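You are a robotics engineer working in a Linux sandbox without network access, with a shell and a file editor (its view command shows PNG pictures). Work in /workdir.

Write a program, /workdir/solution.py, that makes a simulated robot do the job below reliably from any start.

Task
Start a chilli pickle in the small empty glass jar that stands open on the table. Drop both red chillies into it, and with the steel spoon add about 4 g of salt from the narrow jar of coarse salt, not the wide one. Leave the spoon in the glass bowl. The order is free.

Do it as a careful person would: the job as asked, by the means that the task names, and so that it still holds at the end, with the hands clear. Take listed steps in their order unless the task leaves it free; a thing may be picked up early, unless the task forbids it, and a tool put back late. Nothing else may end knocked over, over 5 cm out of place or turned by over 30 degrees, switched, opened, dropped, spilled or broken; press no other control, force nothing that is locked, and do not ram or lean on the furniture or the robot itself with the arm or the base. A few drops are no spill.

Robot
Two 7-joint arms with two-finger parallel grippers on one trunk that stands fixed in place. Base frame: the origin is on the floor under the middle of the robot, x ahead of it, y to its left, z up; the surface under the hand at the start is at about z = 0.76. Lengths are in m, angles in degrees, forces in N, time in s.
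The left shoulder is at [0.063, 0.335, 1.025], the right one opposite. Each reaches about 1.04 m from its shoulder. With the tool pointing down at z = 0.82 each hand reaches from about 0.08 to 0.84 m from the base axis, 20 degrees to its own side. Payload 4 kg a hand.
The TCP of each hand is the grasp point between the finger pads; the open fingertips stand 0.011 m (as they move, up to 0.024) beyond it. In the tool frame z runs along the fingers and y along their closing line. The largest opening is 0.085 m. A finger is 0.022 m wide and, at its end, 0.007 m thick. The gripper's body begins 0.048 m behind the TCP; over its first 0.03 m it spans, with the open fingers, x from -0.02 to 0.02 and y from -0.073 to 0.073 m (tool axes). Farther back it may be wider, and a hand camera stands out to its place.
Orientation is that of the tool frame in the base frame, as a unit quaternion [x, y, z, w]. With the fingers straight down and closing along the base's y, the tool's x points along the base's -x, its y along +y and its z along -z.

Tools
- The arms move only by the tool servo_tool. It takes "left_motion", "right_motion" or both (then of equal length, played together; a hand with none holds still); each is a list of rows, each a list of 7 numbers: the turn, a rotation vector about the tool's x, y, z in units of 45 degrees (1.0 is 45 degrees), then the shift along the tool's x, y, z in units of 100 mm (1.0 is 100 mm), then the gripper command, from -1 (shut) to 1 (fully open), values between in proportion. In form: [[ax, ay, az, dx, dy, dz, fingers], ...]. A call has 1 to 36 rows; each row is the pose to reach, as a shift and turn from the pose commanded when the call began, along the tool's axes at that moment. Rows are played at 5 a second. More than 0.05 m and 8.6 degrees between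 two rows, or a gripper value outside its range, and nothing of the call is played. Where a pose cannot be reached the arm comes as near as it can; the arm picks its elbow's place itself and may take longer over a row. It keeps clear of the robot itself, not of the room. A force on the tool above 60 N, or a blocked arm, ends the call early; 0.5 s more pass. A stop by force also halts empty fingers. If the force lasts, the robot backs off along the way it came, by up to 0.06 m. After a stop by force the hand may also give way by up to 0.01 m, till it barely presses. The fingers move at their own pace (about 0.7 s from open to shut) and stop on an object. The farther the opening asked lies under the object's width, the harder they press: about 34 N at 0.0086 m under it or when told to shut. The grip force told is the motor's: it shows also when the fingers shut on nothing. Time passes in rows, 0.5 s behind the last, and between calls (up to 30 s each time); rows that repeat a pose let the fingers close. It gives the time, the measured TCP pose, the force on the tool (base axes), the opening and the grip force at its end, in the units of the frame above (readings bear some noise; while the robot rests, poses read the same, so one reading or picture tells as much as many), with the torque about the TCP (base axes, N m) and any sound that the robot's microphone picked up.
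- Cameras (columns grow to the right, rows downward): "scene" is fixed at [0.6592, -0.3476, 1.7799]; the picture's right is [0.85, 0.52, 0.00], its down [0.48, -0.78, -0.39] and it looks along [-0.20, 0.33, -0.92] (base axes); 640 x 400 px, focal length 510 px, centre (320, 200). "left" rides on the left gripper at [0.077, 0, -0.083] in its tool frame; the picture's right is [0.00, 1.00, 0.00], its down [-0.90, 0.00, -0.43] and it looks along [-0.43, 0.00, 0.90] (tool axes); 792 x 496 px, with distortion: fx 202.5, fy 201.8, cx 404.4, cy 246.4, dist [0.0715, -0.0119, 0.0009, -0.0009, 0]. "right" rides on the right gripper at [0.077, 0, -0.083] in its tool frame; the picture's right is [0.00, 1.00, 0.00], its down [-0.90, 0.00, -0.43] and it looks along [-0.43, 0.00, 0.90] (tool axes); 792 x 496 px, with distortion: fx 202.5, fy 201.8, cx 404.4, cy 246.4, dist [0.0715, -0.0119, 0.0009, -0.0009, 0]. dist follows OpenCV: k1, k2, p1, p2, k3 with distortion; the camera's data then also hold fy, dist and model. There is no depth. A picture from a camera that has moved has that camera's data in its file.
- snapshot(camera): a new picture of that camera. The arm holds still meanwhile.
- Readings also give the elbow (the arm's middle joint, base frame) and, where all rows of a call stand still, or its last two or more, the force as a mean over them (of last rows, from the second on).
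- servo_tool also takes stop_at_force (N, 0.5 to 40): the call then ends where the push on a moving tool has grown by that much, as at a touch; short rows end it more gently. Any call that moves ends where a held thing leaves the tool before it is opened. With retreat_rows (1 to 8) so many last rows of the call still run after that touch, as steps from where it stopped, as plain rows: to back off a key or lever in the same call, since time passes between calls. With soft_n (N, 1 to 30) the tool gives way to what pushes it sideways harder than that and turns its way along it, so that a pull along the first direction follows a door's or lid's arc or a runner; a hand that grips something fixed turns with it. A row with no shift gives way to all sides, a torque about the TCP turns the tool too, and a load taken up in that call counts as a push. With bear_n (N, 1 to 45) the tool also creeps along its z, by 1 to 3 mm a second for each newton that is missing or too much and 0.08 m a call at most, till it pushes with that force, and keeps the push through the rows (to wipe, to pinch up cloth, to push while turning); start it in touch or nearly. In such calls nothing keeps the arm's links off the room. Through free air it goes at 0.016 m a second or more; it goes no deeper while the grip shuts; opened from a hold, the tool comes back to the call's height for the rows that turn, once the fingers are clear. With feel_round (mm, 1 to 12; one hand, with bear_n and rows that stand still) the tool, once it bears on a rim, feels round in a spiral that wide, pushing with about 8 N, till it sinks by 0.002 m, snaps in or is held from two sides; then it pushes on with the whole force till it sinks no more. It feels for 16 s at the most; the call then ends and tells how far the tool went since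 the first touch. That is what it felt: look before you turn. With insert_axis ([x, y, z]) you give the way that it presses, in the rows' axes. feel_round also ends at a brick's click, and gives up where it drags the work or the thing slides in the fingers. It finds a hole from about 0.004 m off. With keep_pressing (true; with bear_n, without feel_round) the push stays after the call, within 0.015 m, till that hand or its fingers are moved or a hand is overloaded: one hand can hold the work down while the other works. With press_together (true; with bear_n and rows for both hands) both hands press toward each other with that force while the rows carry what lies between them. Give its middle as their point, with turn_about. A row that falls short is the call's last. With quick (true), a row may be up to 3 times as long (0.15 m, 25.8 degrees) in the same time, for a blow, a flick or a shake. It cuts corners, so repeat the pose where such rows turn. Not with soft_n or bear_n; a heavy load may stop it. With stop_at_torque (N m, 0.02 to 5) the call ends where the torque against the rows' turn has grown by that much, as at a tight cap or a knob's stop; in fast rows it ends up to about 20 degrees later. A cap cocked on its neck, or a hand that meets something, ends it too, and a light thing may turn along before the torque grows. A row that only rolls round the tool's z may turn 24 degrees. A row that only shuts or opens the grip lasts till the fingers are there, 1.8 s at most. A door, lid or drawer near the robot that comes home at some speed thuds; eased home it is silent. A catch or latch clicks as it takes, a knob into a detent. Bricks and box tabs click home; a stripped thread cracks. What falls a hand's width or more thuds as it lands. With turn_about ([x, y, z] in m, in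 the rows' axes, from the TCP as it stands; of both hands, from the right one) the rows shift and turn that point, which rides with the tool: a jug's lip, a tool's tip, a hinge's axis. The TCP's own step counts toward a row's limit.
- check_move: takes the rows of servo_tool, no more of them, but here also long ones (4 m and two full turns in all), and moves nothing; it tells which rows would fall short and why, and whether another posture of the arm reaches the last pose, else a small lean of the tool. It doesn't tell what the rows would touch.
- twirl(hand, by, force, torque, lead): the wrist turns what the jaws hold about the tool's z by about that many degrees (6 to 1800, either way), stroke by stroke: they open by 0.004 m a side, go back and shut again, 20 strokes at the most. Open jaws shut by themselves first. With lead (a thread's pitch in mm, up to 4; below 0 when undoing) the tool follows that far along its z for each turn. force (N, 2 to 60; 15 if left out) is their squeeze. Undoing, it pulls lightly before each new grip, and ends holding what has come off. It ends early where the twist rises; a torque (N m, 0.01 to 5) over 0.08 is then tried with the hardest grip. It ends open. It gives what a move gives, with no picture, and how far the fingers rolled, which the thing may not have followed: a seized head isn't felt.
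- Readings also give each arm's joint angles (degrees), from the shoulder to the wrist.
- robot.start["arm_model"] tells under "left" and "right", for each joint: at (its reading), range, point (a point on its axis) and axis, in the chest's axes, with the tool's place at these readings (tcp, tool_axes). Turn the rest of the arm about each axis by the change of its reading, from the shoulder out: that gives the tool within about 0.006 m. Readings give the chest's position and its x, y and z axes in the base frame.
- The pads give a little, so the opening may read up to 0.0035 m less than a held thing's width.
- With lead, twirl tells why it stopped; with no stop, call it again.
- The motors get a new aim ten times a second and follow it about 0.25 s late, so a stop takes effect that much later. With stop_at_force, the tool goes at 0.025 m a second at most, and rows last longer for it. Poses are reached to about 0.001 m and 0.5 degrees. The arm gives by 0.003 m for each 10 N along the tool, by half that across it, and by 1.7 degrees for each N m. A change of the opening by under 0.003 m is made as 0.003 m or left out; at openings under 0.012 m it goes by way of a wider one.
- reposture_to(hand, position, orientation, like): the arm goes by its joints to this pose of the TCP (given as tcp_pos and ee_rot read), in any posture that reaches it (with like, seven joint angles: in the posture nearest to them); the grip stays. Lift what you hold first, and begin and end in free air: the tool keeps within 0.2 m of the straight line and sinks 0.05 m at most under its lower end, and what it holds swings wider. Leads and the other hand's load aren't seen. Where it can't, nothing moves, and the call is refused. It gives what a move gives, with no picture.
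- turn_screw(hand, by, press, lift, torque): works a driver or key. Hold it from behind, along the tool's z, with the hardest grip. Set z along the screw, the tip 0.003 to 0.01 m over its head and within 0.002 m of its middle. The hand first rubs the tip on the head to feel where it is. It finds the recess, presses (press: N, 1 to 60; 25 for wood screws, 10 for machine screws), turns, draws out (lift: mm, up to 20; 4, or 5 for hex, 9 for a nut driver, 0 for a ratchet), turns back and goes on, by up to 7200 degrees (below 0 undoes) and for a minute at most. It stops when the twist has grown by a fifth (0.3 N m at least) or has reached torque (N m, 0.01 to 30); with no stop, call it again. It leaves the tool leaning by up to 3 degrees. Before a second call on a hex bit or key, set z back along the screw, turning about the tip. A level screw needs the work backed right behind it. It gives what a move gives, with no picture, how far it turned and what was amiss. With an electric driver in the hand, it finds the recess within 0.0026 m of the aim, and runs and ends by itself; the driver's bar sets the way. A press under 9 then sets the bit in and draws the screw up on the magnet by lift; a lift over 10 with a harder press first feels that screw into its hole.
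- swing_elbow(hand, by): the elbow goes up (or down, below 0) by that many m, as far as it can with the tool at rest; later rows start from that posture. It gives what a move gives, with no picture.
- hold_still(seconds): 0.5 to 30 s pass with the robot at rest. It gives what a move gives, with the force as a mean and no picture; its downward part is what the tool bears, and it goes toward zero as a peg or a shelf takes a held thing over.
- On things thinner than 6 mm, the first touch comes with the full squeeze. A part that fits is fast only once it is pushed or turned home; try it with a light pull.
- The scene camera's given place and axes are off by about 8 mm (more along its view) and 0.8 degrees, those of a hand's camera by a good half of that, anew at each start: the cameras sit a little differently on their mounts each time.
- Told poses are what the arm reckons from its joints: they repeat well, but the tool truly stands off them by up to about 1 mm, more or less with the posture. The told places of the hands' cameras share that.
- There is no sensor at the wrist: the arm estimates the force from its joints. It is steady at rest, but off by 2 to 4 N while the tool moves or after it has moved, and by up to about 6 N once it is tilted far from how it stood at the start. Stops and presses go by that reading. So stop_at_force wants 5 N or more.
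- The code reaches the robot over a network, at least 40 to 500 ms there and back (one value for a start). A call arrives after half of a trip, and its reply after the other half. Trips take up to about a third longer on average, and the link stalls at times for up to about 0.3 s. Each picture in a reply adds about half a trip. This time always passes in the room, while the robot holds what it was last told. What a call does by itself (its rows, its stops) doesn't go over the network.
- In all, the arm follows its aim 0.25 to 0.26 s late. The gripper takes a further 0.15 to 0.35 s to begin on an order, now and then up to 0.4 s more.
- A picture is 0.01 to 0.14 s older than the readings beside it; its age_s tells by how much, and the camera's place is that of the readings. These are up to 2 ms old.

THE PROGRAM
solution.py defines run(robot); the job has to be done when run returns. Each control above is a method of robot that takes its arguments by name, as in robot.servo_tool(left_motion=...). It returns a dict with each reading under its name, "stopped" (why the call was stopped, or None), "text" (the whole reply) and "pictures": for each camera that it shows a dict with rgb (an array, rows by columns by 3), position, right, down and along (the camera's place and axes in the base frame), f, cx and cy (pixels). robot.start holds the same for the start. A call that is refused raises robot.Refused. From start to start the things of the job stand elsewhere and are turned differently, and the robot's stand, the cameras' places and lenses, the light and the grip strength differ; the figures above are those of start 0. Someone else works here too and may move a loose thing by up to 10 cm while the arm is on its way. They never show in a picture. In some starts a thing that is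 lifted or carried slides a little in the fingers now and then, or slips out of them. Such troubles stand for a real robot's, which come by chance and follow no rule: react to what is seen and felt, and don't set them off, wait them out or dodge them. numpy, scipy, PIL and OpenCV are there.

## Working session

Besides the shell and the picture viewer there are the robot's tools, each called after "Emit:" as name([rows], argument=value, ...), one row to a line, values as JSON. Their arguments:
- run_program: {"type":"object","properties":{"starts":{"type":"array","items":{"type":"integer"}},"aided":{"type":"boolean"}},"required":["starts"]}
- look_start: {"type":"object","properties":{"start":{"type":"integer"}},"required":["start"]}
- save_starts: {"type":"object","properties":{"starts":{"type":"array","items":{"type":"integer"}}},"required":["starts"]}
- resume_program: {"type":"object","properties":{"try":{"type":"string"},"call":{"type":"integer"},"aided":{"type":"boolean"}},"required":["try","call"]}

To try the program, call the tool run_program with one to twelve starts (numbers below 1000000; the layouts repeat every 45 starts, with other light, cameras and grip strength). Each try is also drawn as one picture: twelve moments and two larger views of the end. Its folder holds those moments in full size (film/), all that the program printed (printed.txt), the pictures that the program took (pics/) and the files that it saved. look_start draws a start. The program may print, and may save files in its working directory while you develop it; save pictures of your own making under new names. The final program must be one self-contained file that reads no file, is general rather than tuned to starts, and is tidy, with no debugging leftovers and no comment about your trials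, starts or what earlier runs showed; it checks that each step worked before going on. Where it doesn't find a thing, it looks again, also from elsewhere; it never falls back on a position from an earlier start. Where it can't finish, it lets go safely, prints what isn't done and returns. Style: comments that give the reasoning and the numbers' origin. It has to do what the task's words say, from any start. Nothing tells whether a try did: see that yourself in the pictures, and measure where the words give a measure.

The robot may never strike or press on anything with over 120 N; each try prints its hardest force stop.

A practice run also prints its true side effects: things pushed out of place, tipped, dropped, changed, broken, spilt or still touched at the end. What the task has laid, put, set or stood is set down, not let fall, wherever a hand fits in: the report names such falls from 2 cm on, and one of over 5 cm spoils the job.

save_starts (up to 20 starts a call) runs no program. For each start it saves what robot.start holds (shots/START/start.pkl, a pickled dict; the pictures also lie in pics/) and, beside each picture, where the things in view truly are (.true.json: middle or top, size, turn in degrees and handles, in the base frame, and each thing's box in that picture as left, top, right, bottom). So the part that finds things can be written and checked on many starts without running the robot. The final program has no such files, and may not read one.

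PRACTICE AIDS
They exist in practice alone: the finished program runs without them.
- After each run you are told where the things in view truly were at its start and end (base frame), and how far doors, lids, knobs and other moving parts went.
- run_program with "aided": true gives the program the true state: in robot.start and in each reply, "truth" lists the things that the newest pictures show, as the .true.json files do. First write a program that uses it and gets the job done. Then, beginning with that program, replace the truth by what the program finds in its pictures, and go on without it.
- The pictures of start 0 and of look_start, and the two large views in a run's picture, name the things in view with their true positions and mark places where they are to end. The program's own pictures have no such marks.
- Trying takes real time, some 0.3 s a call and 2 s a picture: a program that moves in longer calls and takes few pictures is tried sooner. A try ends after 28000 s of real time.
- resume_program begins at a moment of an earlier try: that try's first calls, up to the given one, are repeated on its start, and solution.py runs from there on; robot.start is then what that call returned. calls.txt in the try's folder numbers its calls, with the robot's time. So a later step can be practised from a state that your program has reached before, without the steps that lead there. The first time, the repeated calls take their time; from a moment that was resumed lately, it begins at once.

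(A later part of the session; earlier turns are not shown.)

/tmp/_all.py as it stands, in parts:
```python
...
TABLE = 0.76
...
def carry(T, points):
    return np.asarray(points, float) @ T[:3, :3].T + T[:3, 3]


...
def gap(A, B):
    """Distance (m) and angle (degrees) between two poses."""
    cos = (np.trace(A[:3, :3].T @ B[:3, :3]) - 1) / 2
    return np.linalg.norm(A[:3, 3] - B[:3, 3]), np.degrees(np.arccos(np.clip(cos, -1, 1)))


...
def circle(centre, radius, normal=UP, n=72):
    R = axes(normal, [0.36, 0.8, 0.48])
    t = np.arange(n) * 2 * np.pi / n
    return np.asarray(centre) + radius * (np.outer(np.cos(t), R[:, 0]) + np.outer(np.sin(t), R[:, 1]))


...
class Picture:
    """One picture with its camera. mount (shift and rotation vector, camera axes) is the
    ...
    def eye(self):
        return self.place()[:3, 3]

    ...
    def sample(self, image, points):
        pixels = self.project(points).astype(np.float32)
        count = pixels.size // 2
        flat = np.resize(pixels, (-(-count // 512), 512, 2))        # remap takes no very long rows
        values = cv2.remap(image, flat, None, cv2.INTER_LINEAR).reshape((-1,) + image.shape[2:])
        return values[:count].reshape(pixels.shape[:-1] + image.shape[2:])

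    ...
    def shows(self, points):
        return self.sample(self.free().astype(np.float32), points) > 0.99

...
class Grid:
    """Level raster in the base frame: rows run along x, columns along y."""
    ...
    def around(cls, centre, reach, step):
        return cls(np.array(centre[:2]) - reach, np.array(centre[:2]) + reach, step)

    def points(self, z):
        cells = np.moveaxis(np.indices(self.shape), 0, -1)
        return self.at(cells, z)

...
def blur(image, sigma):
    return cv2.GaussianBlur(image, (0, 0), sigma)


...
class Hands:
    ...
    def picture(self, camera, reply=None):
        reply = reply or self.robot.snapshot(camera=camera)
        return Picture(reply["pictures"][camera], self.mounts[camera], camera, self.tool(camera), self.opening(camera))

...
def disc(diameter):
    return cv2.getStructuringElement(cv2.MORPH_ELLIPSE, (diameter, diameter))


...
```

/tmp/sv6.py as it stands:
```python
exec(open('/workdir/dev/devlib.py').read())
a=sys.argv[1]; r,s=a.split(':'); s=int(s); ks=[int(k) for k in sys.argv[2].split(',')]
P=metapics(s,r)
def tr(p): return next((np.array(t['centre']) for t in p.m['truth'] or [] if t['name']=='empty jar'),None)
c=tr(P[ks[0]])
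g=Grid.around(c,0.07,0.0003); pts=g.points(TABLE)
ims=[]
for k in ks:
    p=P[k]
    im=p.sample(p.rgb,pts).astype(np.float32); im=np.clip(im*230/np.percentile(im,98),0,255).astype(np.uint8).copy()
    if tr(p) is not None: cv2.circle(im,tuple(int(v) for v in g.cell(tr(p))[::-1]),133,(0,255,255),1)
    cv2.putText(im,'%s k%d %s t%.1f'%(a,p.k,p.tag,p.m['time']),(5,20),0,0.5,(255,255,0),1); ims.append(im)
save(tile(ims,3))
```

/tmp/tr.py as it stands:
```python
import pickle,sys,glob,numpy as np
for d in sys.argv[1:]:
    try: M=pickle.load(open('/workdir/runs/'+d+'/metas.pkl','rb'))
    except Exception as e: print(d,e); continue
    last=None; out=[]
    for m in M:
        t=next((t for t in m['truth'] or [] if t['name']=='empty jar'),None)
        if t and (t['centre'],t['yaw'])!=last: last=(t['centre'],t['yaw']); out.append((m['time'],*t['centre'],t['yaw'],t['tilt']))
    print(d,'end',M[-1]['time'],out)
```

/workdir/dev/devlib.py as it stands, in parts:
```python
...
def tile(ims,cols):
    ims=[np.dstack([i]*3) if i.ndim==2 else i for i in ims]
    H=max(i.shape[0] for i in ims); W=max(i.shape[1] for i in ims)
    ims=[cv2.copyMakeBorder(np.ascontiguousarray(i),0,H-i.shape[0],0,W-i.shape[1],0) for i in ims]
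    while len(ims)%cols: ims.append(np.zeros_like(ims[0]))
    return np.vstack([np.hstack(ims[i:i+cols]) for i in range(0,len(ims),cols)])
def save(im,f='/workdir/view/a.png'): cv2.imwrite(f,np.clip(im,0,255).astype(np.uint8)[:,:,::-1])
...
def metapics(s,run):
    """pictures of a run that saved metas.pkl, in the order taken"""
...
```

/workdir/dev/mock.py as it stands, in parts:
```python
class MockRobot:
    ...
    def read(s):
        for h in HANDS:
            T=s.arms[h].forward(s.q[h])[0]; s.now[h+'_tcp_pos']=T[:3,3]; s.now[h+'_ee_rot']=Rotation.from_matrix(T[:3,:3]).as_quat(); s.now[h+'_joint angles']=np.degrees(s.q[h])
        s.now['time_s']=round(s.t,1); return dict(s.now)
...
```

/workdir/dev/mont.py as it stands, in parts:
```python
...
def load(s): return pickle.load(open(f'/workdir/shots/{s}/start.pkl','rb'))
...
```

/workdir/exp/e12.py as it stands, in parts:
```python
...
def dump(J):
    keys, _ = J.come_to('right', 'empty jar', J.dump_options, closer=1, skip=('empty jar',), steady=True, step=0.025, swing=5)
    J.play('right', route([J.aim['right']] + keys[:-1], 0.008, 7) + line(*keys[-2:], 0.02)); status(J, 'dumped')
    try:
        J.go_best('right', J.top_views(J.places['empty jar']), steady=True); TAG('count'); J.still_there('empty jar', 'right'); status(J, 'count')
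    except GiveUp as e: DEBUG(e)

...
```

View /workdir/view/a.png

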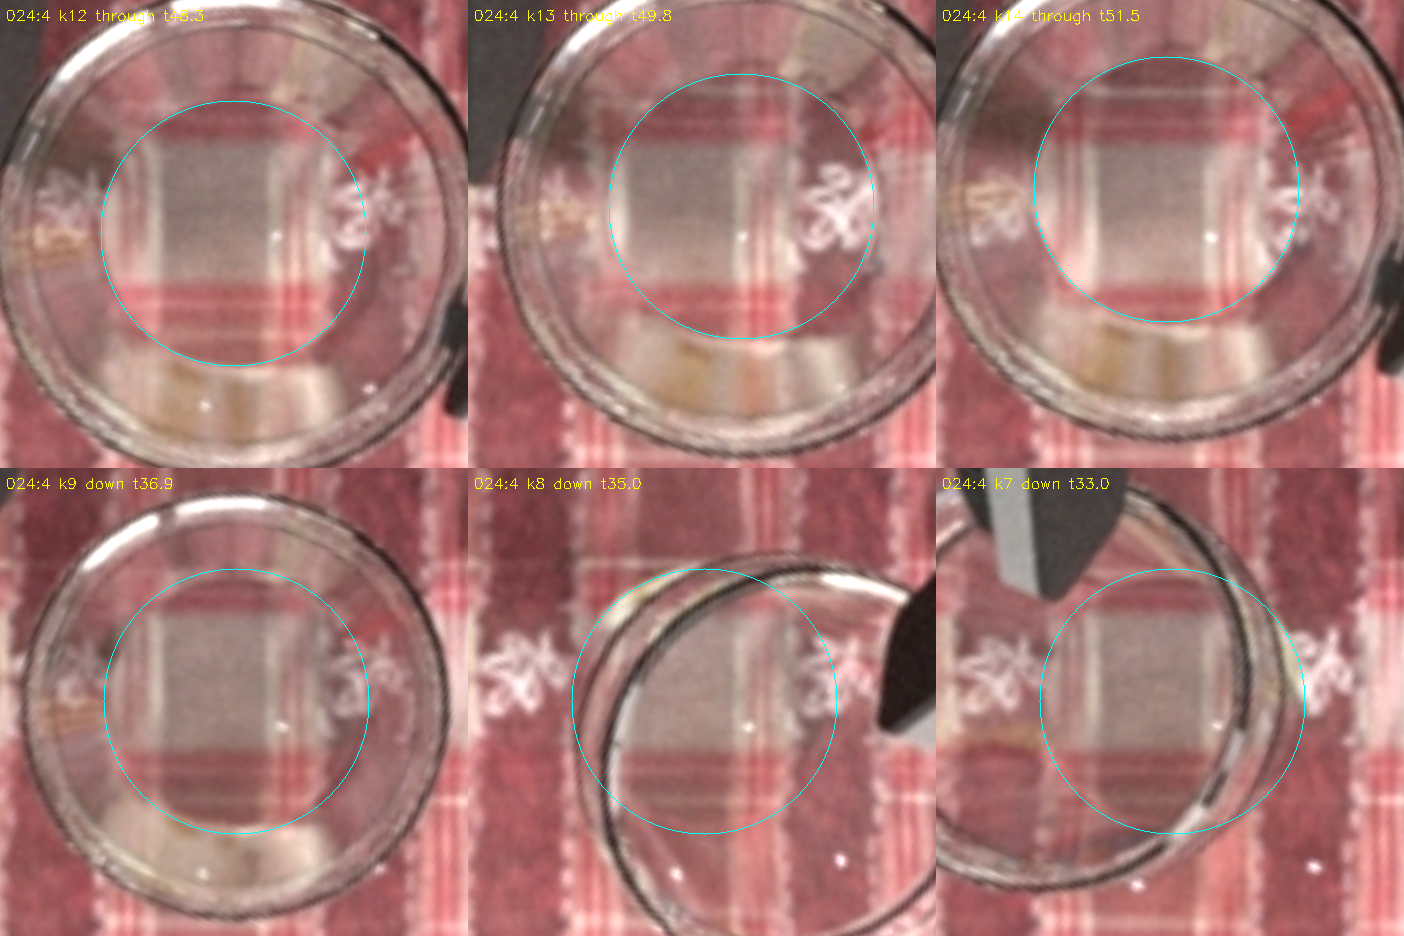

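```bash
cd /workdir; cat > dev/speckset.py <<'E'
exec(open('/workdir/dev/devlib.py').read())
DEBUG=lambda *a:None
sets=[]
for s in (23,5,20,47,18,4,13,17):
    P=metapics(s,'024')
    k=0
    while k<len(P):
        p=P[k]
        if p.tag=='through':
            g=P[k:k+3]
            if len(g)==3 and all(q.tag=='through' for q in g):
                sets.append(dict(s=s,k=k,kind='through',pics=g,rims=[carry(q.tool,q.m['in_hand'][q.name][:3,3]) for q in g]))
            k+=3
        elif p.tag=='down':
            g=P[k-1:k+3]; sets.append(dict(s=s,k=k,kind='down',pics=g,rims=[p.m['places']['empty jar']]*4)); k+=3
        else: k+=1
for S in sets:
    for p in S['pics']: p.m={k:v for k,v in p.m.items() if k in('truth','time')}
import copyreg
pickle.dump([dict(S,pics=[p.__dict__ for p in S['pics']]) for S in sets],open('/tmp/sets.pkl','wb'))
print(len(sets),[(S['s'],S['k'],S['kind'][0]) for S in sets])
E
python3 dev/speckset.py
```

```text
54 [(23, 7, 'd'), (23, 12, 't'), (23, 15, 't'), (23, 18, 't'), (23, 21, 't'), (5, 7, 'd'), (5, 12, 't'), (5, 15, 't'), (20, 7, 'd'), (20, 12, 't'), (20, 15, 't'), (20, 18, 't'), (20, 21, 't'), (20, 29, 'd'), (20, 38, 'd'), (20, 48, 'd'), (20, 57, 'd'), (20, 64, 't'), (20, 67, 't'), (47, 13, 'd'), (47, 20, 't'), (47, 23, 't'), (18, 11, 'd'), (18, 16, 't'), (18, 19, 't'), (18, 22, 't'), (18, 25, 't'), (18, 29, 'd'), (18, 36, 'd'), (4, 7, 'd'), (4, 12, 't'), (4, 21, 'd'), (4, 34, 'd'), (4, 45, 'd'), (4, 51, 't'), (4, 54, 't'), (4, 57, 't'), (4, 60, 't'), (4, 63, 't'), (4, 70, 'd'), (4, 75, 't'), (4, 78, 't'), (4, 81, 't'), (4, 84, 't'), (4, 92, 'd'), (4, 98, 't'), (4, 101, 't'), (4, 104, 't'), (13, 7, 'd'), (13, 12, 't'), (17, 7, 'd'), (17, 12, 't'), (17, 15, 't'), (17, 18, 't')]
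```

```bash
cd /workdir; cat > dev/sp2.py <<'E'
exec(open('/workdir/dev/devlib.py').read())
DEBUG=lambda *a:None
def loadsets():
    out=[]
    for S in pickle.load(open('/tmp/sets.pkl','rb')):
        pics=[]
        for d in S['pics']:
            p=Picture.__new__(Picture); p.__dict__=d; pics.append(p)
        out.append(dict(S,pics=pics))
    return out
def seenmask(picture,points,rim):
    seen = cv2.erode(np.uint8(picture.shows(points)), disc(17)) > 0
    for radius, z in ((0.034, rim[2]), (0.038, rim[2] - 0.02)):
        through = picture.eye + (points - picture.eye) * (picture.eye[2] - z) / (picture.eye[2] - TABLE)
        seen &= np.abs(np.linalg.norm((through - rim)[..., :2], axis=-1) - radius) > 0.005
    return seen
E
cat > /tmp/a1.py <<'E'
exec(open('/workdir/dev/sp2.py').read())
sets=loadsets()
want=[tuple(map(int,a.split(':'))) for a in sys.argv[1:]]
ims=[]
for w in want:
    S=next(S for S in sets if (S['s'],S['k'])==w)
    g=Grid.around(S['rims'][0],0.06,0.0003); pts=g.points(TABLE+0.001)
    for p,rim in list(zip(S['pics'],S['rims']))[-3:]:
        im=p.sample(p.rgb,pts).astype(np.float32); im=np.clip(im*230/np.percentile(im,98),0,255).astype(np.uint8).copy()
        cv2.circle(im,(200,200),133,(0,255,255),1); cv2.putText(im,'%d:%d'%w,(5,20),0,0.5,(255,255,0),1); ims.append(im)
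save(tile(ims,3))
E
python3 /tmp/a1.py 20:21 4:63 4:84
```

```text
(no output)
```

View /workdir/view/a.png

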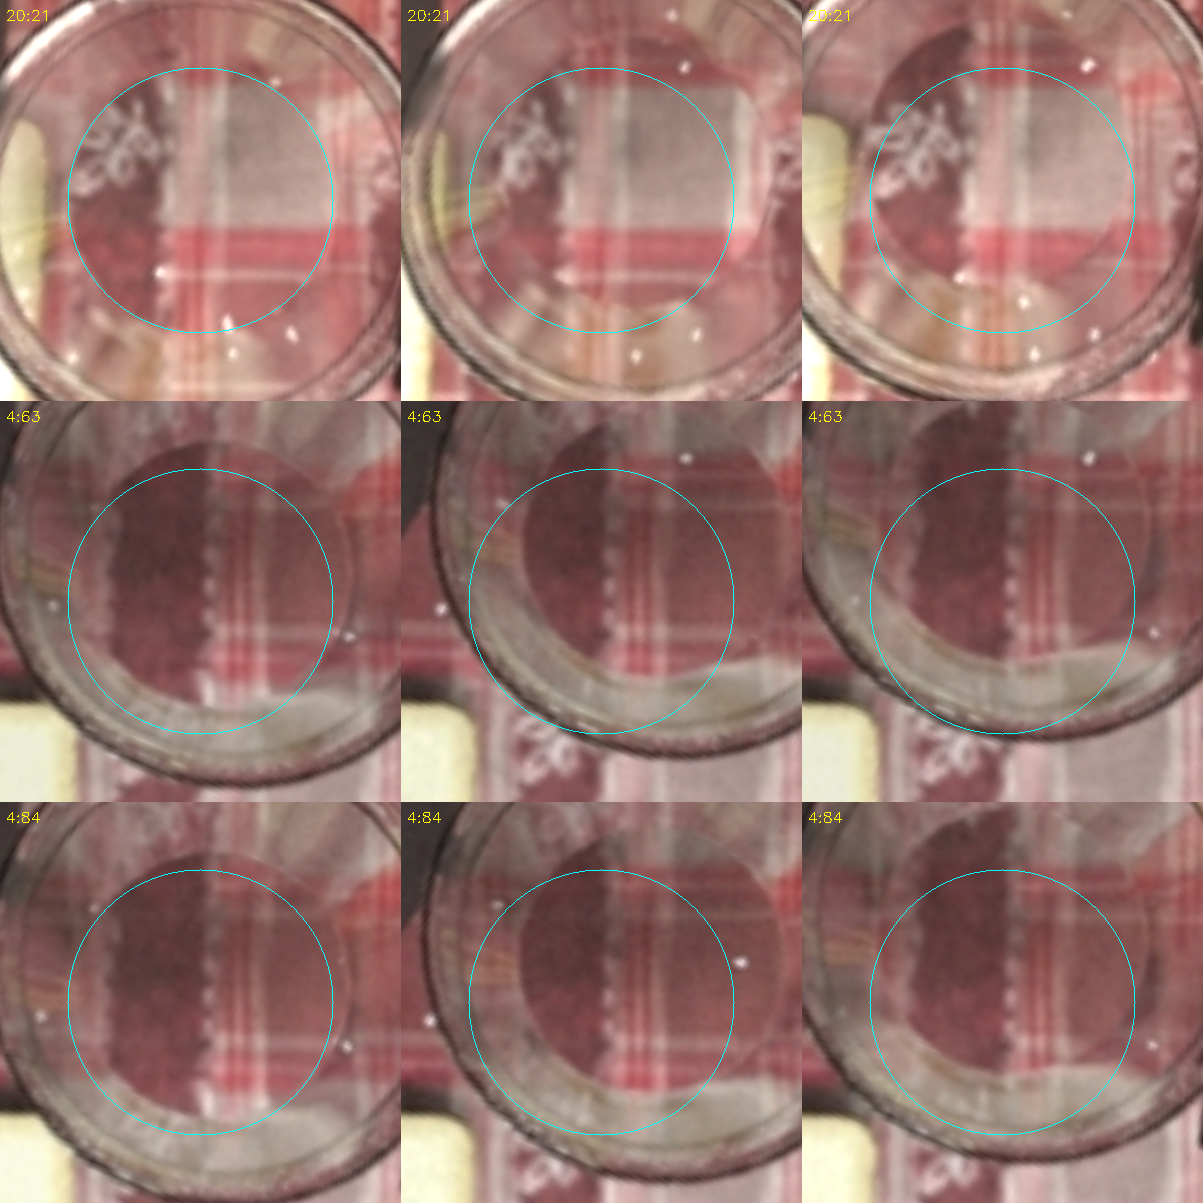

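```bash
cd /workdir; python3 /tmp/sv6.py 024:4 66,67,69,72,87,89; python3 /tmp/tr.py 024_start4 | tr ')' '\n' | tail -42 | tr '\n' ')'
```

```text
, (164.5, 0.714, 0.046, 0.836, 148.0, 1), (166.0, 0.705, 0.058, 0.836, 148.0, 1), (167.8, 0.7, 0.045, 0.836, 148.0, 1), (175.9, 0.723, 0.038, 0.819, 149.0, 0), (181.3, 0.726, 0.034, 0.819, 149.0, 0), (184.0, 0.726, 0.034, 0.819, 148.0, 0), (187.7, 0.725, 0.034, 0.819, 148.0, 0), (190.2, 0.725, 0.033, 0.819, 148.0, 0), (194.5, 0.725, 0.032, 0.819, 148.0, 0), (203.1, 0.72, 0.035, 0.835, 147.0, 0), (204.7, 0.712, 0.046, 0.835, 147.0, 0), (206.4, 0.706, 0.034, 0.836, 147.0, 0), (208.2, 0.687, 0.033, 0.836, 147.0, 0), (209.8, 0.679, 0.045, 0.836, 150.0, 1), (211.5, 0.673, 0.033, 0.836, 150.0, 1), (213.7, 0.714, 0.045, 0.835, 150.0, 1), (215.4, 0.706, 0.056, 0.835, 150.0, 1), (217.2, 0.7, 0.044, 0.835, 150.0, 1), (222.9, 0.713, 0.045, 0.836, 150.0, 1), (224.7, 0.706, 0.056, 0.836, 150.0, 1), (227.0, 0.7, 0.044, 0.836, 150.0, 1), (235.5, 0.716, 0.054, 0.819, 152.0, 0), (235.5, 0.716, 0.055, 0.819, 152.0, 0), (241.4, 0.717, 0.064, 0.819, 154.0, 0), (244.9, 0.717, 0.065, 0.819, 154.0, 0), (246.8, 0.718, 0.069, 0.819, 155.0, 0), (248.8, 0.719, 0.073, 0.819, 155.0, 0), (250.6, 0.719, 0.078, 0.819, 156.0, 0), (254.6, 0.72, 0.085, 0.819, 158.0, 0), (254.6, 0.72, 0.086, 0.819, 158.0, 0), (257.4, 0.719, 0.086, 0.819, 158.0, 0), (263.9, 0.72, 0.086, 0.835, 158.0, 1), (265.4, 0.711, 0.097, 0.836, 158.0, 1), (267.0, 0.706, 0.084, 0.836, 158.0, 1), (269.1, 0.719, 0.043, 0.836, 158.0, 1), (270.6, 0.711, 0.054, 0.836, 158.0, 1), (272.4, 0.706, 0.041, 0.836, 158.0, 1), (277.3, 0.719, 0.043, 0.836, 158.0, 1), (279.0, 0.711, 0.054, 0.835, 158.0, 1), (280.6, 0.705, 0.04, 0.835, 158.0, 1), (289.3, 0.72, 0.044, 0.819, 159.0, 0)])
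```

View /workdir/view/a.png

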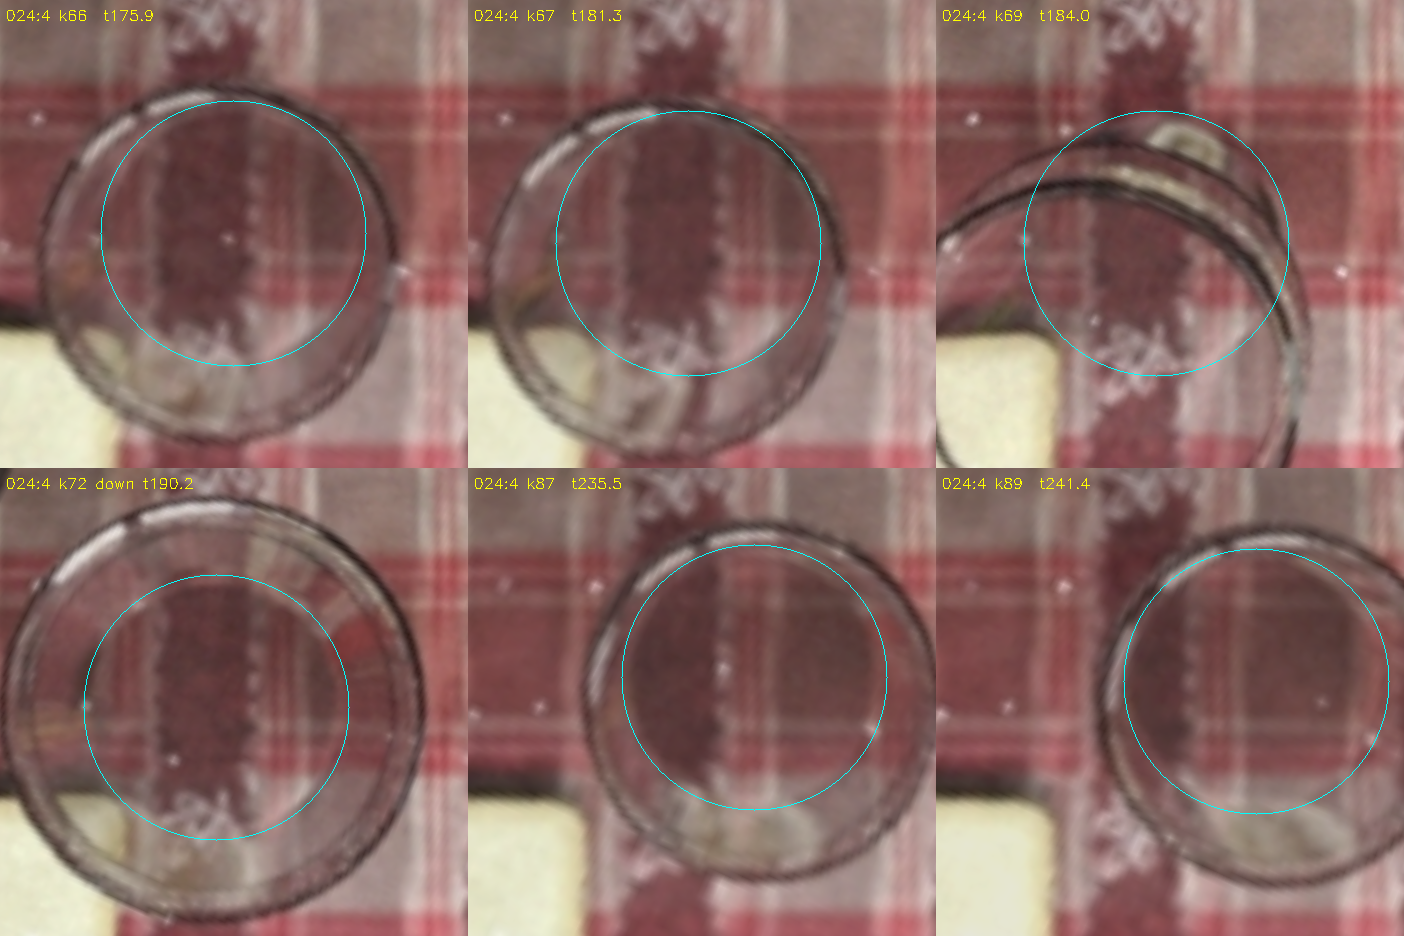

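```bash
cd /workdir; cat > /tmp/a2.py <<'E'
exec(open('/workdir/dev/sp2.py').read())
sets=[S for S in loadsets() if S['kind']=='through']
pairs=[]
for A,B in zip(sets,sets[1:]):
    if A['s']==B['s'] and np.linalg.norm(A['rims'][0]-B['rims'][0])<0.002:
        for i in range(3): pairs.append((A['s'],A['k']+i,B['k']+i,A['pics'][i],B['pics'][i],B['rims'][i]))
print(len(pairs))
ims=[]
for s,ka,kb,a,b,rim in pairs:
    g=Grid.around(rim,0.075,0.0005); pts=g.points(TABLE+0.001)
    L=[np.log(blur(p.sample(np.float32(p.rgb[...,1:].mean(2)),pts),1)+20) for p in (a,b)]
    d=L[1]-L[0]
    print(s,ka,kb,gap(a.tool,b.tool), 'std',np.std(d[100:200,100:200]).round(3),'mad',np.median(np.abs(d-np.median(d))).round(3))
    im=np.clip(128+d*500,0,255).astype(np.uint8); im=np.dstack([im]*3).copy(); cv2.circle(im,(150,150),80,(0,255,255),1)
    cv2.putText(im,'%d %d-%d'%(s,ka,kb),(5,20),0,0.5,(255,255,0),1); ims.append(im)
save(tile(ims[:30],6))
E
python3 /tmp/a2.py
```

```text
21
23 15 18 (np.float64(0.0005744562646537702), np.float64(0.14459484254984736)) std 0.048 mad 0.021
23 16 19 (np.float64(0.0012449899597989401), np.float64(0.11257472326387834)) std 0.023 mad 0.021
23 17 20 (np.float64(0.0007071067811865717), np.float64(0.15937518794213454)) std 0.02 mad 0.021
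23 18 21 (np.float64(0.0004358898943540219), np.float64(0.0)) std 0.021 mad 0.017
23 19 22 (np.float64(0.0005385164807134941), np.float64(0.0)) std 0.021 mad 0.019
23 20 23 (np.float64(0.0007348469228350102), np.float64(0.1125671830959642)) std 0.02 mad 0.021
20 15 18 (np.float64(0.0001414213562373013), np.float64(0.15919680864653585)) std 0.038 mad 0.011
20 16 19 (np.float64(0.00046904157598236083), np.float64(0.19691450454382614)) std 0.04 mad 0.012
20 17 20 (np.float64(0.0007874007874012339), np.float64(0.0)) std 0.038 mad 0.015
20 18 21 (np.float64(0.00037416573867736497), np.float64(0.15919680864653585)) std 0.028 mad 0.013
20 19 22 (np.float64(0.0004898979485565901), np.float64(0.19691450454382614)) std 0.03 mad 0.014
20 20 23 (np.float64(0.0002000000000000001), np.float64(0.0)) std 0.028 mad 0.011
4 57 60 (np.float64(0.00042426406871198975), np.float64(0.17772039437601383)) std 0.053 mad 0.015
4 58 61 (np.float64(0.0007000000000000646), np.float64(0.0)) std 0.059 mad 0.014
4 59 62 (np.float64(0.000447213595500008), np.float64(0.11260777633016171)) std 0.049 mad 0.016
4 81 84 (np.float64(0.001711724276862401), np.float64(0.10793975494376894)) std 0.038 mad 0.017
4 82 85 (np.float64(0.0009433981132056801), np.float64(0.10793975494376894)) std 0.044 mad 0.023
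4 83 86 (np.float64(0.0), np.float64(0.25473167213755016)) std 0.043 mad 0.016
4 101 104 (np.float64(0.0004898979485566156), np.float64(0.18901024032410915)) std 0.024 mad 0.014
4 102 105 (np.float64(0.0010049875621120157), np.float64(2.091309789151873e-06)) std 0.02 mad 0.014
4 103 106 (np.float64(0.00014142135623729883), np.float64(2.091309789151873e-06)) std 0.02 mad 0.012
```

View /workdir/view/a.png

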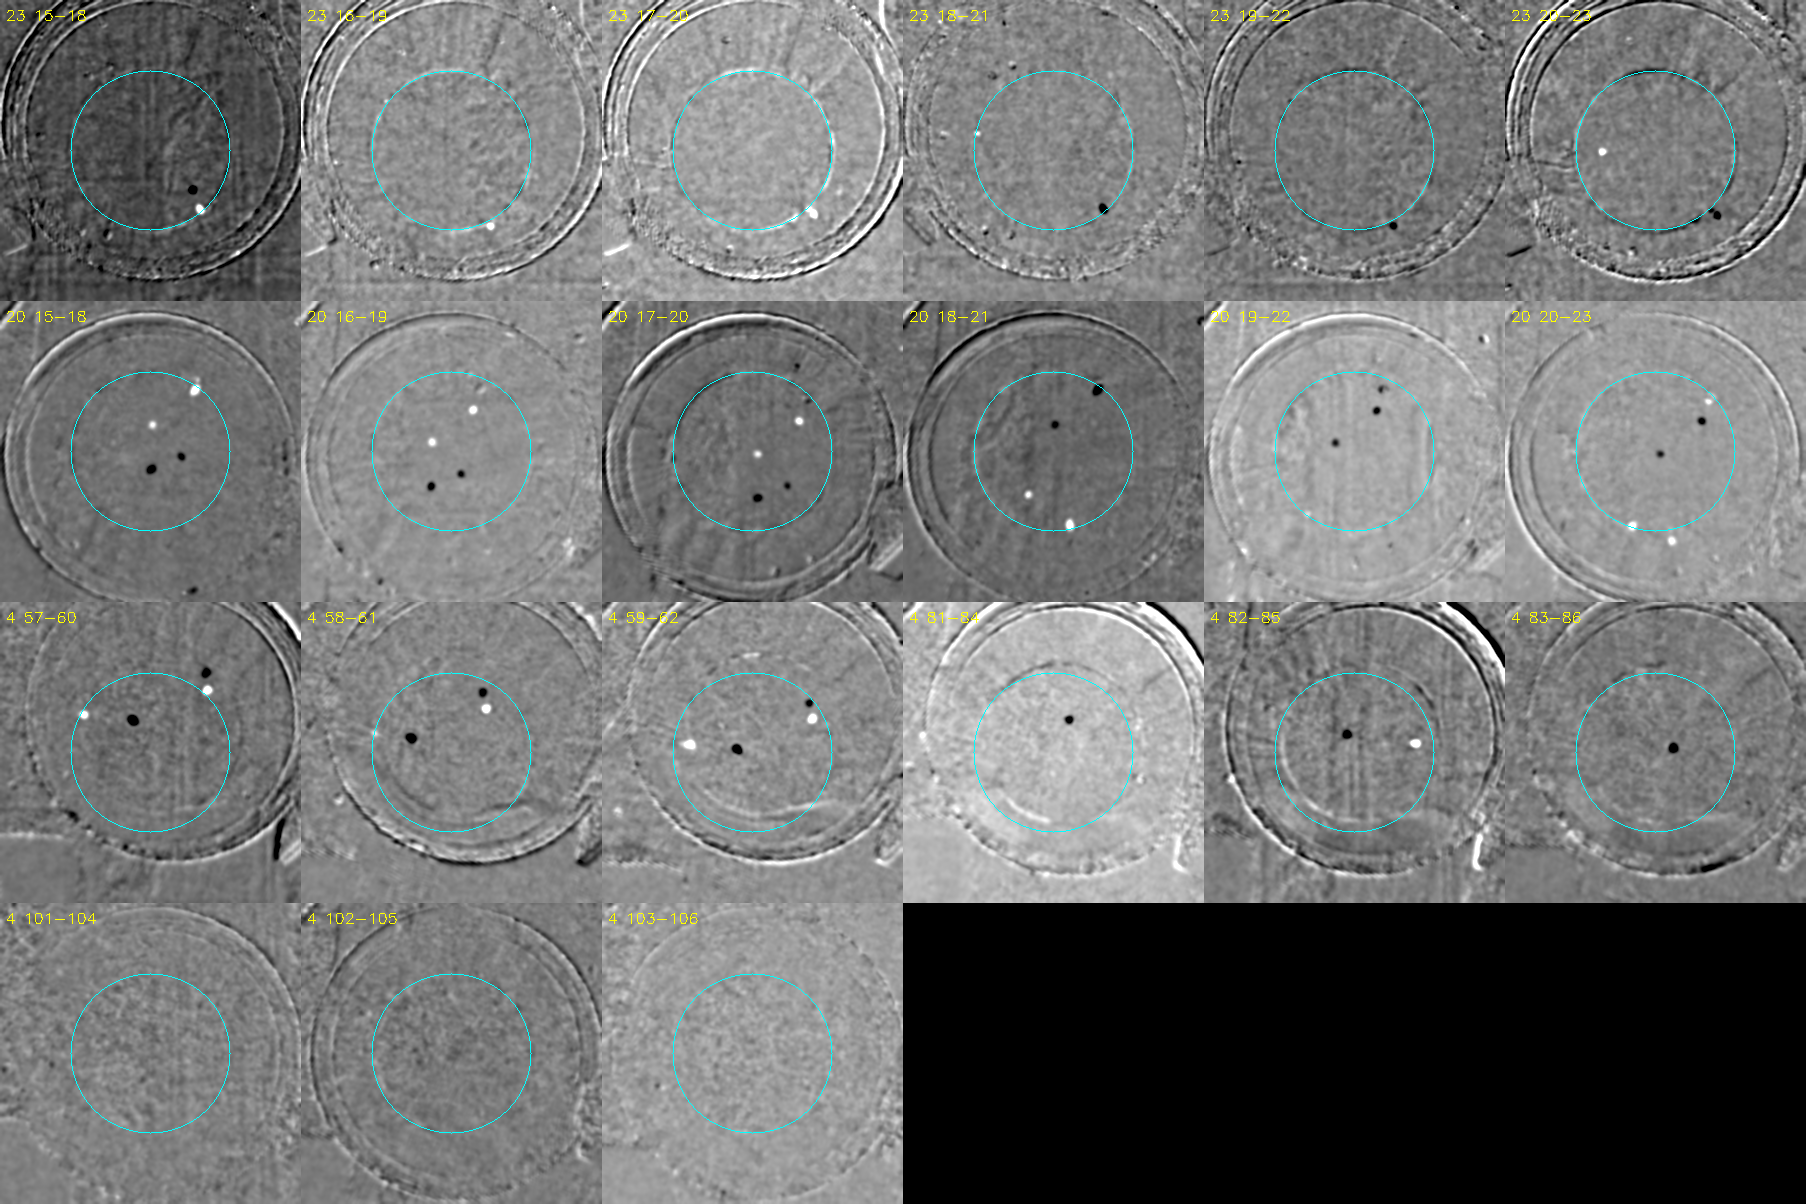

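```bash
cd /workdir; grep -v "wider\|cand" runs/024_start18/log.txt | cut -c1-200 | sed -n '8,100p'; sed -n '14,44p' runs/024_start18/moves.txt | cut -c1-260
```

```text
glass bowl [0.7634 0.1381 0.8114] 0.55
empty jar [0.9962 0.129  0.878 ] 0.51
      pic 6 left 29.1  ['look_from', 'survey', 'look_around']
      pic 7 right 31.6  ['look_from', 'survey', 'look_around']
      pic 8 right 34.6  ['look_from', 'survey', 'look_around']
      pic 9 left 38.3  ['look_from', 'survey', 'look_around']
salt jar [1.0066 0.4804 0.8835] 0.3
glass bowl [0.7627 0.1384 0.8114] 0.6
empty jar [0.9948 0.1293 0.878 ] 0.54
   spoon [51.0558  6.8526  0.0583  0.0002] 0.51
STEP look_around 38.3
      pic 10 left 59.0  ['view', 'still_there', 'come_to']
   check empty jar [0.9946 0.1306 0.878 ] [-0.0002  0.0012  0.    ] 0.74 dip 56 [[0.996, 0.13, 0.819]]
      pic 11 left 61.0 down ['look_down_on', 'clear_footing', 'insist']
      pic 12 left 63.2 down ['look_down_on', 'clear_footing', 'insist']
      pic 13 left 64.4 down ['look_down_on', 'clear_footing', 'insist']
   grains [[-45.0, -63.0], [-32.0, -47.0], [-25.0, -86.0], [-21.0, -50.0], [22.0, 14.0], [23.0, -14.0], [72.0, -30.0], [84.0, -16.0]] [[0.996, 0.13, 0.819]]
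   LATE left 0.0032 0.2 67.8
      pic 14 left 68.9  ['view', 'still_there', 'come_to']
   check empty jar [0.9953 0.1297 0.878 ] [ 0.0007 -0.0008  0.    ] 0.66 dip 74 [[0.996, 0.13, 0.819]]
      pic 15 left 70.5  ['view', 'still_there', 'come_to']
   check empty jar [0.9952 0.1299 0.878 ] [-0.      0.0001  0.    ] 0.67 dip 77 [[0.996, 0.13, 0.819]]
   LATE left 0.004 0.2 73.3
   grasp left empty jar 0.0705 23.3 [0.6, -2.1, 1.8] 76.2
      pic 16 left 78.0 through ['look_through_jar', 'stand_on_clean_cloth', 'clear_footing']
      pic 17 left 79.7 through ['look_through_jar', 'stand_on_clean_cloth', 'clear_footing']
      pic 18 left 80.9 through ['look_through_jar', 'stand_on_clean_cloth', 'clear_footing']
   hover 0 [-1.  1.] seen [[-21.0, 32.0], [-19.0, 40.0], [1.0, 27.0], [35.0, 7.0]] stitches 0 clean 0 [ 18. -18.] [[0.983, 0.125, 0.834]]
   LATE left 0.004 0.2 82.5
      pic 19 left 83.7 through ['look_through_jar', 'stand_on_clean_cloth', 'clear_footing']
   LATE left 0.004 0.4 84.7
      pic 20 left 85.8 through ['look_through_jar', 'stand_on_clean_cloth', 'clear_footing']
      pic 21 left 87.0 through ['look_through_jar', 'stand_on_clean_cloth', 'clear_footing']
   hover 0 [ 18. -18.] seen [[27.0, 8.0], [71.0, -29.0]] stitches 0 clean 0 [ 15. -18.] [[1.001, 0.106, 0.834]]
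   set None [-0.6, -1.3, 3.8] 0.0010000000000000009
   LATE left 0.0101 0.6 92.5
   LATE left 0.0088 0.6 93.6
   LATE left 0.0079 0.5 94.9
   LATE left 0.0074 0.5 96.0
   LATE left 0.0066 0.4 97.2
   LATE left 0.0057 0.4 98.2
   LATE left 0.0048 0.5 99.4
   LATE left 0.0041 0.5 100.5
   LATE left 0.0032 0.5 101.6
      pic 22 left 102.7 through ['look_through_jar', 'stand_on_clean_cloth', 'clear_footing']
   LATE left 0.0099 0.4 103.7
      pic 23 left 104.9 through ['look_through_jar', 'stand_on_clean_cloth', 'clear_footing']
      pic 24 left 106.6 through ['look_through_jar', 'stand_on_clean_cloth', 'clear_footing']
   hover 1 [ 15. -18.] seen [[-22.0, -50.0], [-22.0, -51.0], [-1.0, -20.0]] stitches 0 clean 0 [ 15. -18.] [[0.998, 0.106, 0.835]]
   LATE left 0.0033 0.4 108.5
   set None [-0.3, -4.1, 4.9] 0.0010000000000000009
      pic 25 left 113.8 through ['look_through_jar', 'stand_on_clean_cloth', 'clear_footing']
   LATE left 0.0064 0.3 116.0
      pic 26 left 117.1 through ['look_through_jar', 'stand_on_clean_cloth', 'clear_footing']
   LATE left 0.007 0.4 119.3
   LATE left 0.0063 0.4 120.4
      pic 27 left 121.6 through ['look_through_jar', 'stand_on_clean_cloth', 'clear_footing']
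   hover 2 [ 15. -18.] seen [[-19.0, -16.0]] stitches 0 clean 16 [ 27. -12.] [[0.999, 0.106, 0.841]]
   LATE left 0.0096 0.6 122.9
   LATE left 0.0108 0.9 128.6
   LATE left 0.0099 0.8 129.7
   LATE left 0.005 0.1 133.5
   LATE left 0.004 0.0 134.6
MISHAP the left hand was stopped (None) 135.7 None [array([0.996, 0.122, 1.009]), array([ 0.55, -0.1 ,  1.06])]
      pic 28 left 138.2  ['view', 'still_there', 'come_to']
   check empty jar [1.0203 0.1176 0.878 ] [-0.003   0.0002  0.    ] 0.76 dip 55 [[1.021, 0.118, 0.819]]
      pic 29 left 139.5 down ['look_down_on', 'clear_footing', 'insist']
      pic 30 left 140.9 down ['look_down_on', 'clear_footing', 'insist']
      pic 31 left 142.9 down ['look_down_on', 'clear_footing', 'insist']
   grains [[-70.0, -51.0], [-57.0, -34.0], [-58.0, 51.0], [-46.0, -39.0], [-45.0, 42.0], [-42.0, 50.0], [-43.0, -6.0], [-25.0, 39.0], [-14.0, 22.0], [34.0, 68.0], [47.0, -17.0], [58.0, -5.0]] [[1.021,
      pic 32 left 145.5  ['view', 'still_there', 'come_to']
   check empty jar [1.0199 0.1178 0.878 ] [-0.0005  0.0003  0.    ] 0.73 dip 74 [[1.021, 0.118, 0.819]]
      pic 33 left 147.9  ['view', 'still_there', 'come_to']
   check empty jar [1.0194 0.1176 0.878 ] [-0.0005 -0.0003  0.    ] 0.62 dip 77 [[1.021, 0.118, 0.819]]
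   grasp left empty jar 0.0705 23.6 [1.0, -1.2, 0.7] 151.6
   LATE left 0.0171 1.1 152.7
   LATE left 0.0149 0.8 153.8
   LATE left 0.0037 0.3 157.3
   LATE left 0.0033 0.2 158.5
   LATE left 0.0098 0.8 161.6
MISHAP the left hand was stopped (None) 164.7 None [array([0.993, 0.125, 1.004]), array([ 0.55, -0.1 ,  1.06])]
      pic 34 left 166.1  ['view', 'still_there', 'come_to']
   check empty jar [1.016  0.1193 0.878 ] [-0.0043  0.0013  0.    ] 0.79 dip 55 [[1.018, 0.119, 0.819]]
      pic 35 left 166.1  ['view', 'still_there', 'come_to']
   check empty jar [1.0171 0.1192 0.878 ] [ 0.0012 -0.0001  0.    ] 0.78 dip 56 [[1.018, 0.119, 0.819]]
      pic 36 left 167.7 down ['look_down_on', 'clear_footing', 'insist']
      pic 37 left 169.2 down ['look_down_on', 'clear_footing', 'insist']
      pic 38 left 170.5 down ['look_down_on', 'clear_footing', 'insist']
   grains [[-68.0, -52.0], [-55.0, -37.0], [-55.0, 49.0], [-48.0, -75.0], [-43.0, -40.0], [-42.0, 40.0], [-40.0, 49.0], [-22.0, 37.0], [50.0, -18.0]] [[1.018, 0.119, 0.819]]
      pic 39 left 173.0  ['view', 'still_there', 'come_to']
   check empty jar [1.0119 0.1206 0.878 ] [-0.0052  0.0014  0.    ] 0.47 dip 74 [[1.018, 0.119, 0.819]]
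      pic 40 left 173.0  ['view', 'still_there', 'come_to']
   check empty jar [1.0159 0.1195 0.878 ] [ 0.004  -0.0011  0.    ] 0.63 dip 76 [[1.018, 0.119, 0.819]]
68.9 hold_still ['reach', 'go_best', 'come_to'] ('left', 0, [0.9667, 0.1359, 0.9686], [11, 62, -1, 43, 1, 21, 0], 0.0852, [0.6, -3.4, 2.2]) ('right', 0, [0.5498, -0.1004, 1.0603], [23, 15, 2, 91, -8, 49, 18], 0.0852, [-0.7, -1.9, -0.1]) None []
70.5 servo_tool ['come_to', 'take_by_neck', 'stand_on_clean_cloth'] ('left', 4, [0.9924, 0.1299, 0.9063], [12, 70, -1, 34, 1, 20, 1], 0.0852, [-1.0, -1.9, 1.7]) None ["left joints allow a turn about the tool's z of: [200.0, -200.0]"]
73.3 servo_tool ['take_by_neck', 'stand_on_clean_cloth', 'clear_footing'] ('left', 6, [0.9923, 0.1303, 0.8887], [12, 72, -1, 35, 1, 18, 1], 0.0852, [0.0, -2.0, -1.1]) None ["left joints allow a turn about the tool's z of: [200.0, -210.0]"]
74.5 hold_still ['take_by_neck', 'stand_on_clean_cloth', 'clear_footing'] ('left', 0, [0.9925, 0.1301, 0.8881], [12, 72, -1, 35, 1, 18, 1], 0.0852, [0.1, -2.0, -1.0]) ('right', 0, [0.5498, -0.1004, 1.0603], [23, 15, 2, 91, -8, 49, 18], 0.0852, [-0.7, -1.9, -0.
76.2 servo_tool ['fingers', 'grasp', 'take_by_neck'] ('left', 1, [0.9924, 0.1306, 0.8892], [12, 72, -1, 35, 1, 18, 1], 0.0705, [0.6, -2.1, 1.8]) None ["left joints allow a turn about the tool's z of: [200.0, -210.0]"]
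78.0 servo_tool ['look_through_jar', 'stand_on_clean_cloth', 'clear_footing'] ('left', 2, [0.9922, 0.1305, 0.9055], [12, 70, -1, 35, 1, 20, 1], 0.0705, [-0.1, -2.2, -1.4]) None ["left joints allow a turn about the tool's z of: [200.0, -200.0]"]
79.7 servo_tool ['look_through_jar', 'stand_on_clean_cloth', 'clear_footing'] ('left', 1, [0.9827, 0.1395, 0.904], [11, 68, -2, 40, 1, 16, 2], 0.0705, [-1.1, -2.6, -1.1]) None ["left joints allow a turn about the tool's z of: [210.0, -210.0]"]
80.9 servo_tool ['look_through_jar', 'stand_on_clean_cloth', 'clear_footing'] ('left', 1, [0.98, 0.1263, 0.9047], [12, 68, 0, 40, 1, 17, 0], 0.0705, [-1.2, -3.1, -2.4]) None ["left joints allow a turn about the tool's z of: [210.0, -210.0]"]
82.5 servo_tool ['look_through_jar', 'stand_on_clean_cloth', 'clear_footing'] ('left', 3, [1.0113, 0.112, 0.9012], [13, 78, 0, 19, 0, 29, -1], 0.0705, [-1.1, -2.7, -2.2]) None ["left joints allow a turn about the tool's z of: [190.0, -180.0]"]
83.7 hold_still ['look_through_jar', 'stand_on_clean_cloth', 'clear_footing'] ('left', 0, [1.0107, 0.1122, 0.9], [13, 78, 0, 19, 0, 29, -1], 0.0705, [-1.2, -2.6, -2.2]) ('right', 0, [0.5499, -0.1004, 1.0602], [23, 15, 2, 91, -8, 49, 18], 0.0852, [-1.6, -0.9, 0
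84.7 servo_tool ['look_through_jar', 'stand_on_clean_cloth', 'clear_footing'] ('left', 1, [1.0013, 0.1211, 0.9011], [12, 74, 0, 28, 0, 24, 0], 0.0705, [0.0, -2.8, -1.4]) None ["left joints allow a turn about the tool's z of: [190.0, -190.0]"]
85.8 hold_still ['look_through_jar', 'stand_on_clean_cloth', 'clear_footing'] ('left', 0, [1.0025, 0.1202, 0.9113], [12, 73, 0, 27, 0, 24, 0], 0.0705, [-0.2, -3.9, -1.0]) ('right', 0, [0.5499, -0.1004, 1.0603], [23, 15, 2, 91, -8, 49, 18], 0.0852, [-1.6, -0.9,
87.0 servo_tool ['look_through_jar', 'stand_on_clean_cloth', 'clear_footing'] ('left', 2, [0.9979, 0.1076, 0.9029], [14, 73, 2, 29, 1, 23, -3], 0.0705, [-0.7, -2.4, -0.6]) None ["left joints allow a turn about the tool's z of: [200.0, -190.0]"]
89.0 servo_tool ['stand_on_clean_cloth', 'clear_footing', 'insist'] ('left', 1, [1.008, 0.1111, 0.9065], [14, 76, 2, 22, 0, 28, -2], 0.0705, [-0.7, -3.1, -1.2]) None ["left joints allow a turn about the tool's z of: [190.0, -180.0]"]
91.5 servo_tool ['stand_on_clean_cloth', 'clear_footing', 'insist'] ('left', 5, [1.0087, 0.1113, 0.8891], [14, 77, 2, 23, 0, 25, -2], 0.0705, [-0.6, -1.3, 3.8]) None ["left joints allow a turn about the tool's z of: [190.0, -190.0]"]
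92.5 servo_tool ['look_through_jar', 'stand_on_clean_cloth', 'clear_footing'] ('left', 2, [1.0069, 0.112, 0.8951], [14, 76, 2, 22, 0, 27, -2], 0.0705, [-1.1, -2.1, -0.8]) None ["left joints allow a turn about the tool's z of: [190.0, -190.0]"]
93.6 hold_still ['look_through_jar', 'stand_on_clean_cloth', 'clear_footing'] ('left', 0, [1.0071, 0.1114, 0.8964], [14, 76, 2, 22, 0, 27, -2], 0.0705, [-1.2, -2.0, -0.9]) ('right', 0, [0.5499, -0.1004, 1.0603], [23, 15, 2, 91, -8, 49, 18], 0.0852, [-1.8, -0.8
94.9 hold_still ['look_through_jar', 'stand_on_clean_cloth', 'clear_footing'] ('left', 0, [1.0071, 0.1114, 0.8973], [14, 76, 2, 22, 0, 27, -2], 0.0705, [-1.2, -2.0, -0.9]) ('right', 0, [0.5499, -0.1004, 1.0603], [23, 15, 2, 91, -8, 49, 18], 0.0852, [-1.7, -0.8
96.0 hold_still ['look_through_jar', 'stand_on_clean_cloth', 'clear_footing'] ('left', 0, [1.0072, 0.1116, 0.8978], [14, 76, 2, 22, 0, 27, -2], 0.0705, [-1.2, -2.0, -0.9]) ('right', 0, [0.5499, -0.1004, 1.0603], [23, 15, 2, 91, -8, 49, 18], 0.0852, [-1.7, -0.8
97.2 hold_still ['look_through_jar', 'stand_on_clean_cloth', 'clear_footing'] ('left', 0, [1.0075, 0.1114, 0.8986], [14, 76, 2, 22, 0, 27, -2], 0.0705, [-1.2, -2.0, -0.9]) ('right', 0, [0.5499, -0.1004, 1.0603], [23, 15, 2, 91, -8, 49, 18], 0.0852, [-1.8, -0.8
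98.2 hold_still ['look_through_jar', 'stand_on_clean_cloth', 'clear_footing'] ('left', 0, [1.0072, 0.1114, 0.8995], [14, 76, 2, 22, 0, 27, -2], 0.0705, [-1.2, -1.9, -0.9]) ('right', 0, [0.5499, -0.1004, 1.0603], [23, 15, 2, 91, -8, 49, 18], 0.0852, [-1.8, -0.7
99.4 hold_still ['look_through_jar', 'stand_on_clean_cloth', 'clear_footing'] ('left', 0, [1.0076, 0.1117, 0.9004], [14, 76, 2, 22, 0, 27, -2], 0.0705, [-1.1, -2.0, -0.9]) ('right', 0, [0.5499, -0.1004, 1.0603], [23, 15, 2, 91, -8, 49, 18], 0.0852, [-1.7, -0.8
100.5 hold_still ['look_through_jar', 'stand_on_clean_cloth', 'clear_footing'] ('left', 0, [1.0077, 0.1114, 0.9011], [14, 76, 2, 22, 0, 27, -2], 0.0705, [-1.1, -2.0, -1.0]) ('right', 0, [0.5499, -0.1004, 1.0603], [23, 15, 2, 91, -8, 49, 18], 0.0852, [-1.7, -0.
101.6 hold_still ['look_through_jar', 'stand_on_clean_cloth', 'clear_footing'] ('left', 0, [1.0077, 0.1115, 0.902], [14, 76, 2, 22, 0, 27, -2], 0.0705, [-1.1, -2.1, -1.0]) ('right', 0, [0.5499, -0.1004, 1.0603], [23, 15, 2, 91, -8, 49, 18], 0.0852, [-1.7, -0.8
102.7 hold_still ['look_through_jar', 'stand_on_clean_cloth', 'clear_footing'] ('left', 0, [1.0078, 0.1114, 0.9029], [14, 76, 2, 22, 0, 27, -2], 0.0705, [-1.2, -2.0, -1.0]) ('right', 0, [0.5499, -0.1004, 1.0603], [23, 15, 2, 91, -8, 49, 18], 0.0852, [-1.7, -0.
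103.7 servo_tool ['look_through_jar', 'stand_on_clean_cloth', 'clear_footing'] ('left', 1, [0.9968, 0.1211, 0.8953], [13, 73, 1, 31, 0, 22, -1], 0.0705, [-0.6, -3.0, -2.1]) None ["left joints allow a turn about the tool's z of: [200.0, -200.0]"]
104.9 hold_still ['look_through_jar', 'stand_on_clean_cloth', 'clear_footing'] ('left', 0, [0.9979, 0.1206, 0.9034], [13, 72, 1, 30, 0, 22, -1], 0.0705, [-0.5, -2.5, -0.4]) ('right', 0, [0.5498, -0.1004, 1.0603], [23, 15, 2, 91, -8, 49, 18], 0.0852, [-1.7, -0.
106.6 servo_tool ['look_through_jar', 'stand_on_clean_cloth', 'clear_footing'] ('left', 1, [0.9947, 0.1069, 0.9048], [14, 72, 2, 30, 1, 22, -3], 0.0705, [0.2, -3.7, -1.2]) None ["left joints allow a turn about the tool's z of: [200.0, -190.0]"]
108.5 servo_tool ['stand_on_clean_cloth', 'clear_footing', 'insist'] ('left', 1, [1.0086, 0.1106, 0.9083], [14, 76, 2, 22, 0, 28, -2], 0.0705, [-1.8, -3.0, -1.5]) None ["left joints allow a turn about the tool's z of: [190.0, -190.0]"]
109.6 hold_still ['stand_on_clean_cloth', 'clear_footing', 'insist'] ('left', 0, [1.0079, 0.1111, 0.9065], [14, 76, 2, 22, 0, 27, -2], 0.0705, [-2.0, -3.1, -1.0]) ('right', 0, [0.5499, -0.1004, 1.0603], [23, 15, 2, 91, -8, 49, 18], 0.0852, [-1.1, -0.9, -0.3]) 
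112.0 servo_tool ['stand_on_clean_cloth', 'clear_footing', 'insist'] ('left', 5, [1.0088, 0.1113, 0.8891], [14, 77, 2, 23, 0, 25, -2], 0.0705, [-0.3, -4.1, 4.9]) None ["left joints allow a turn about the tool's z of: [190.0, -190.0]"]
```

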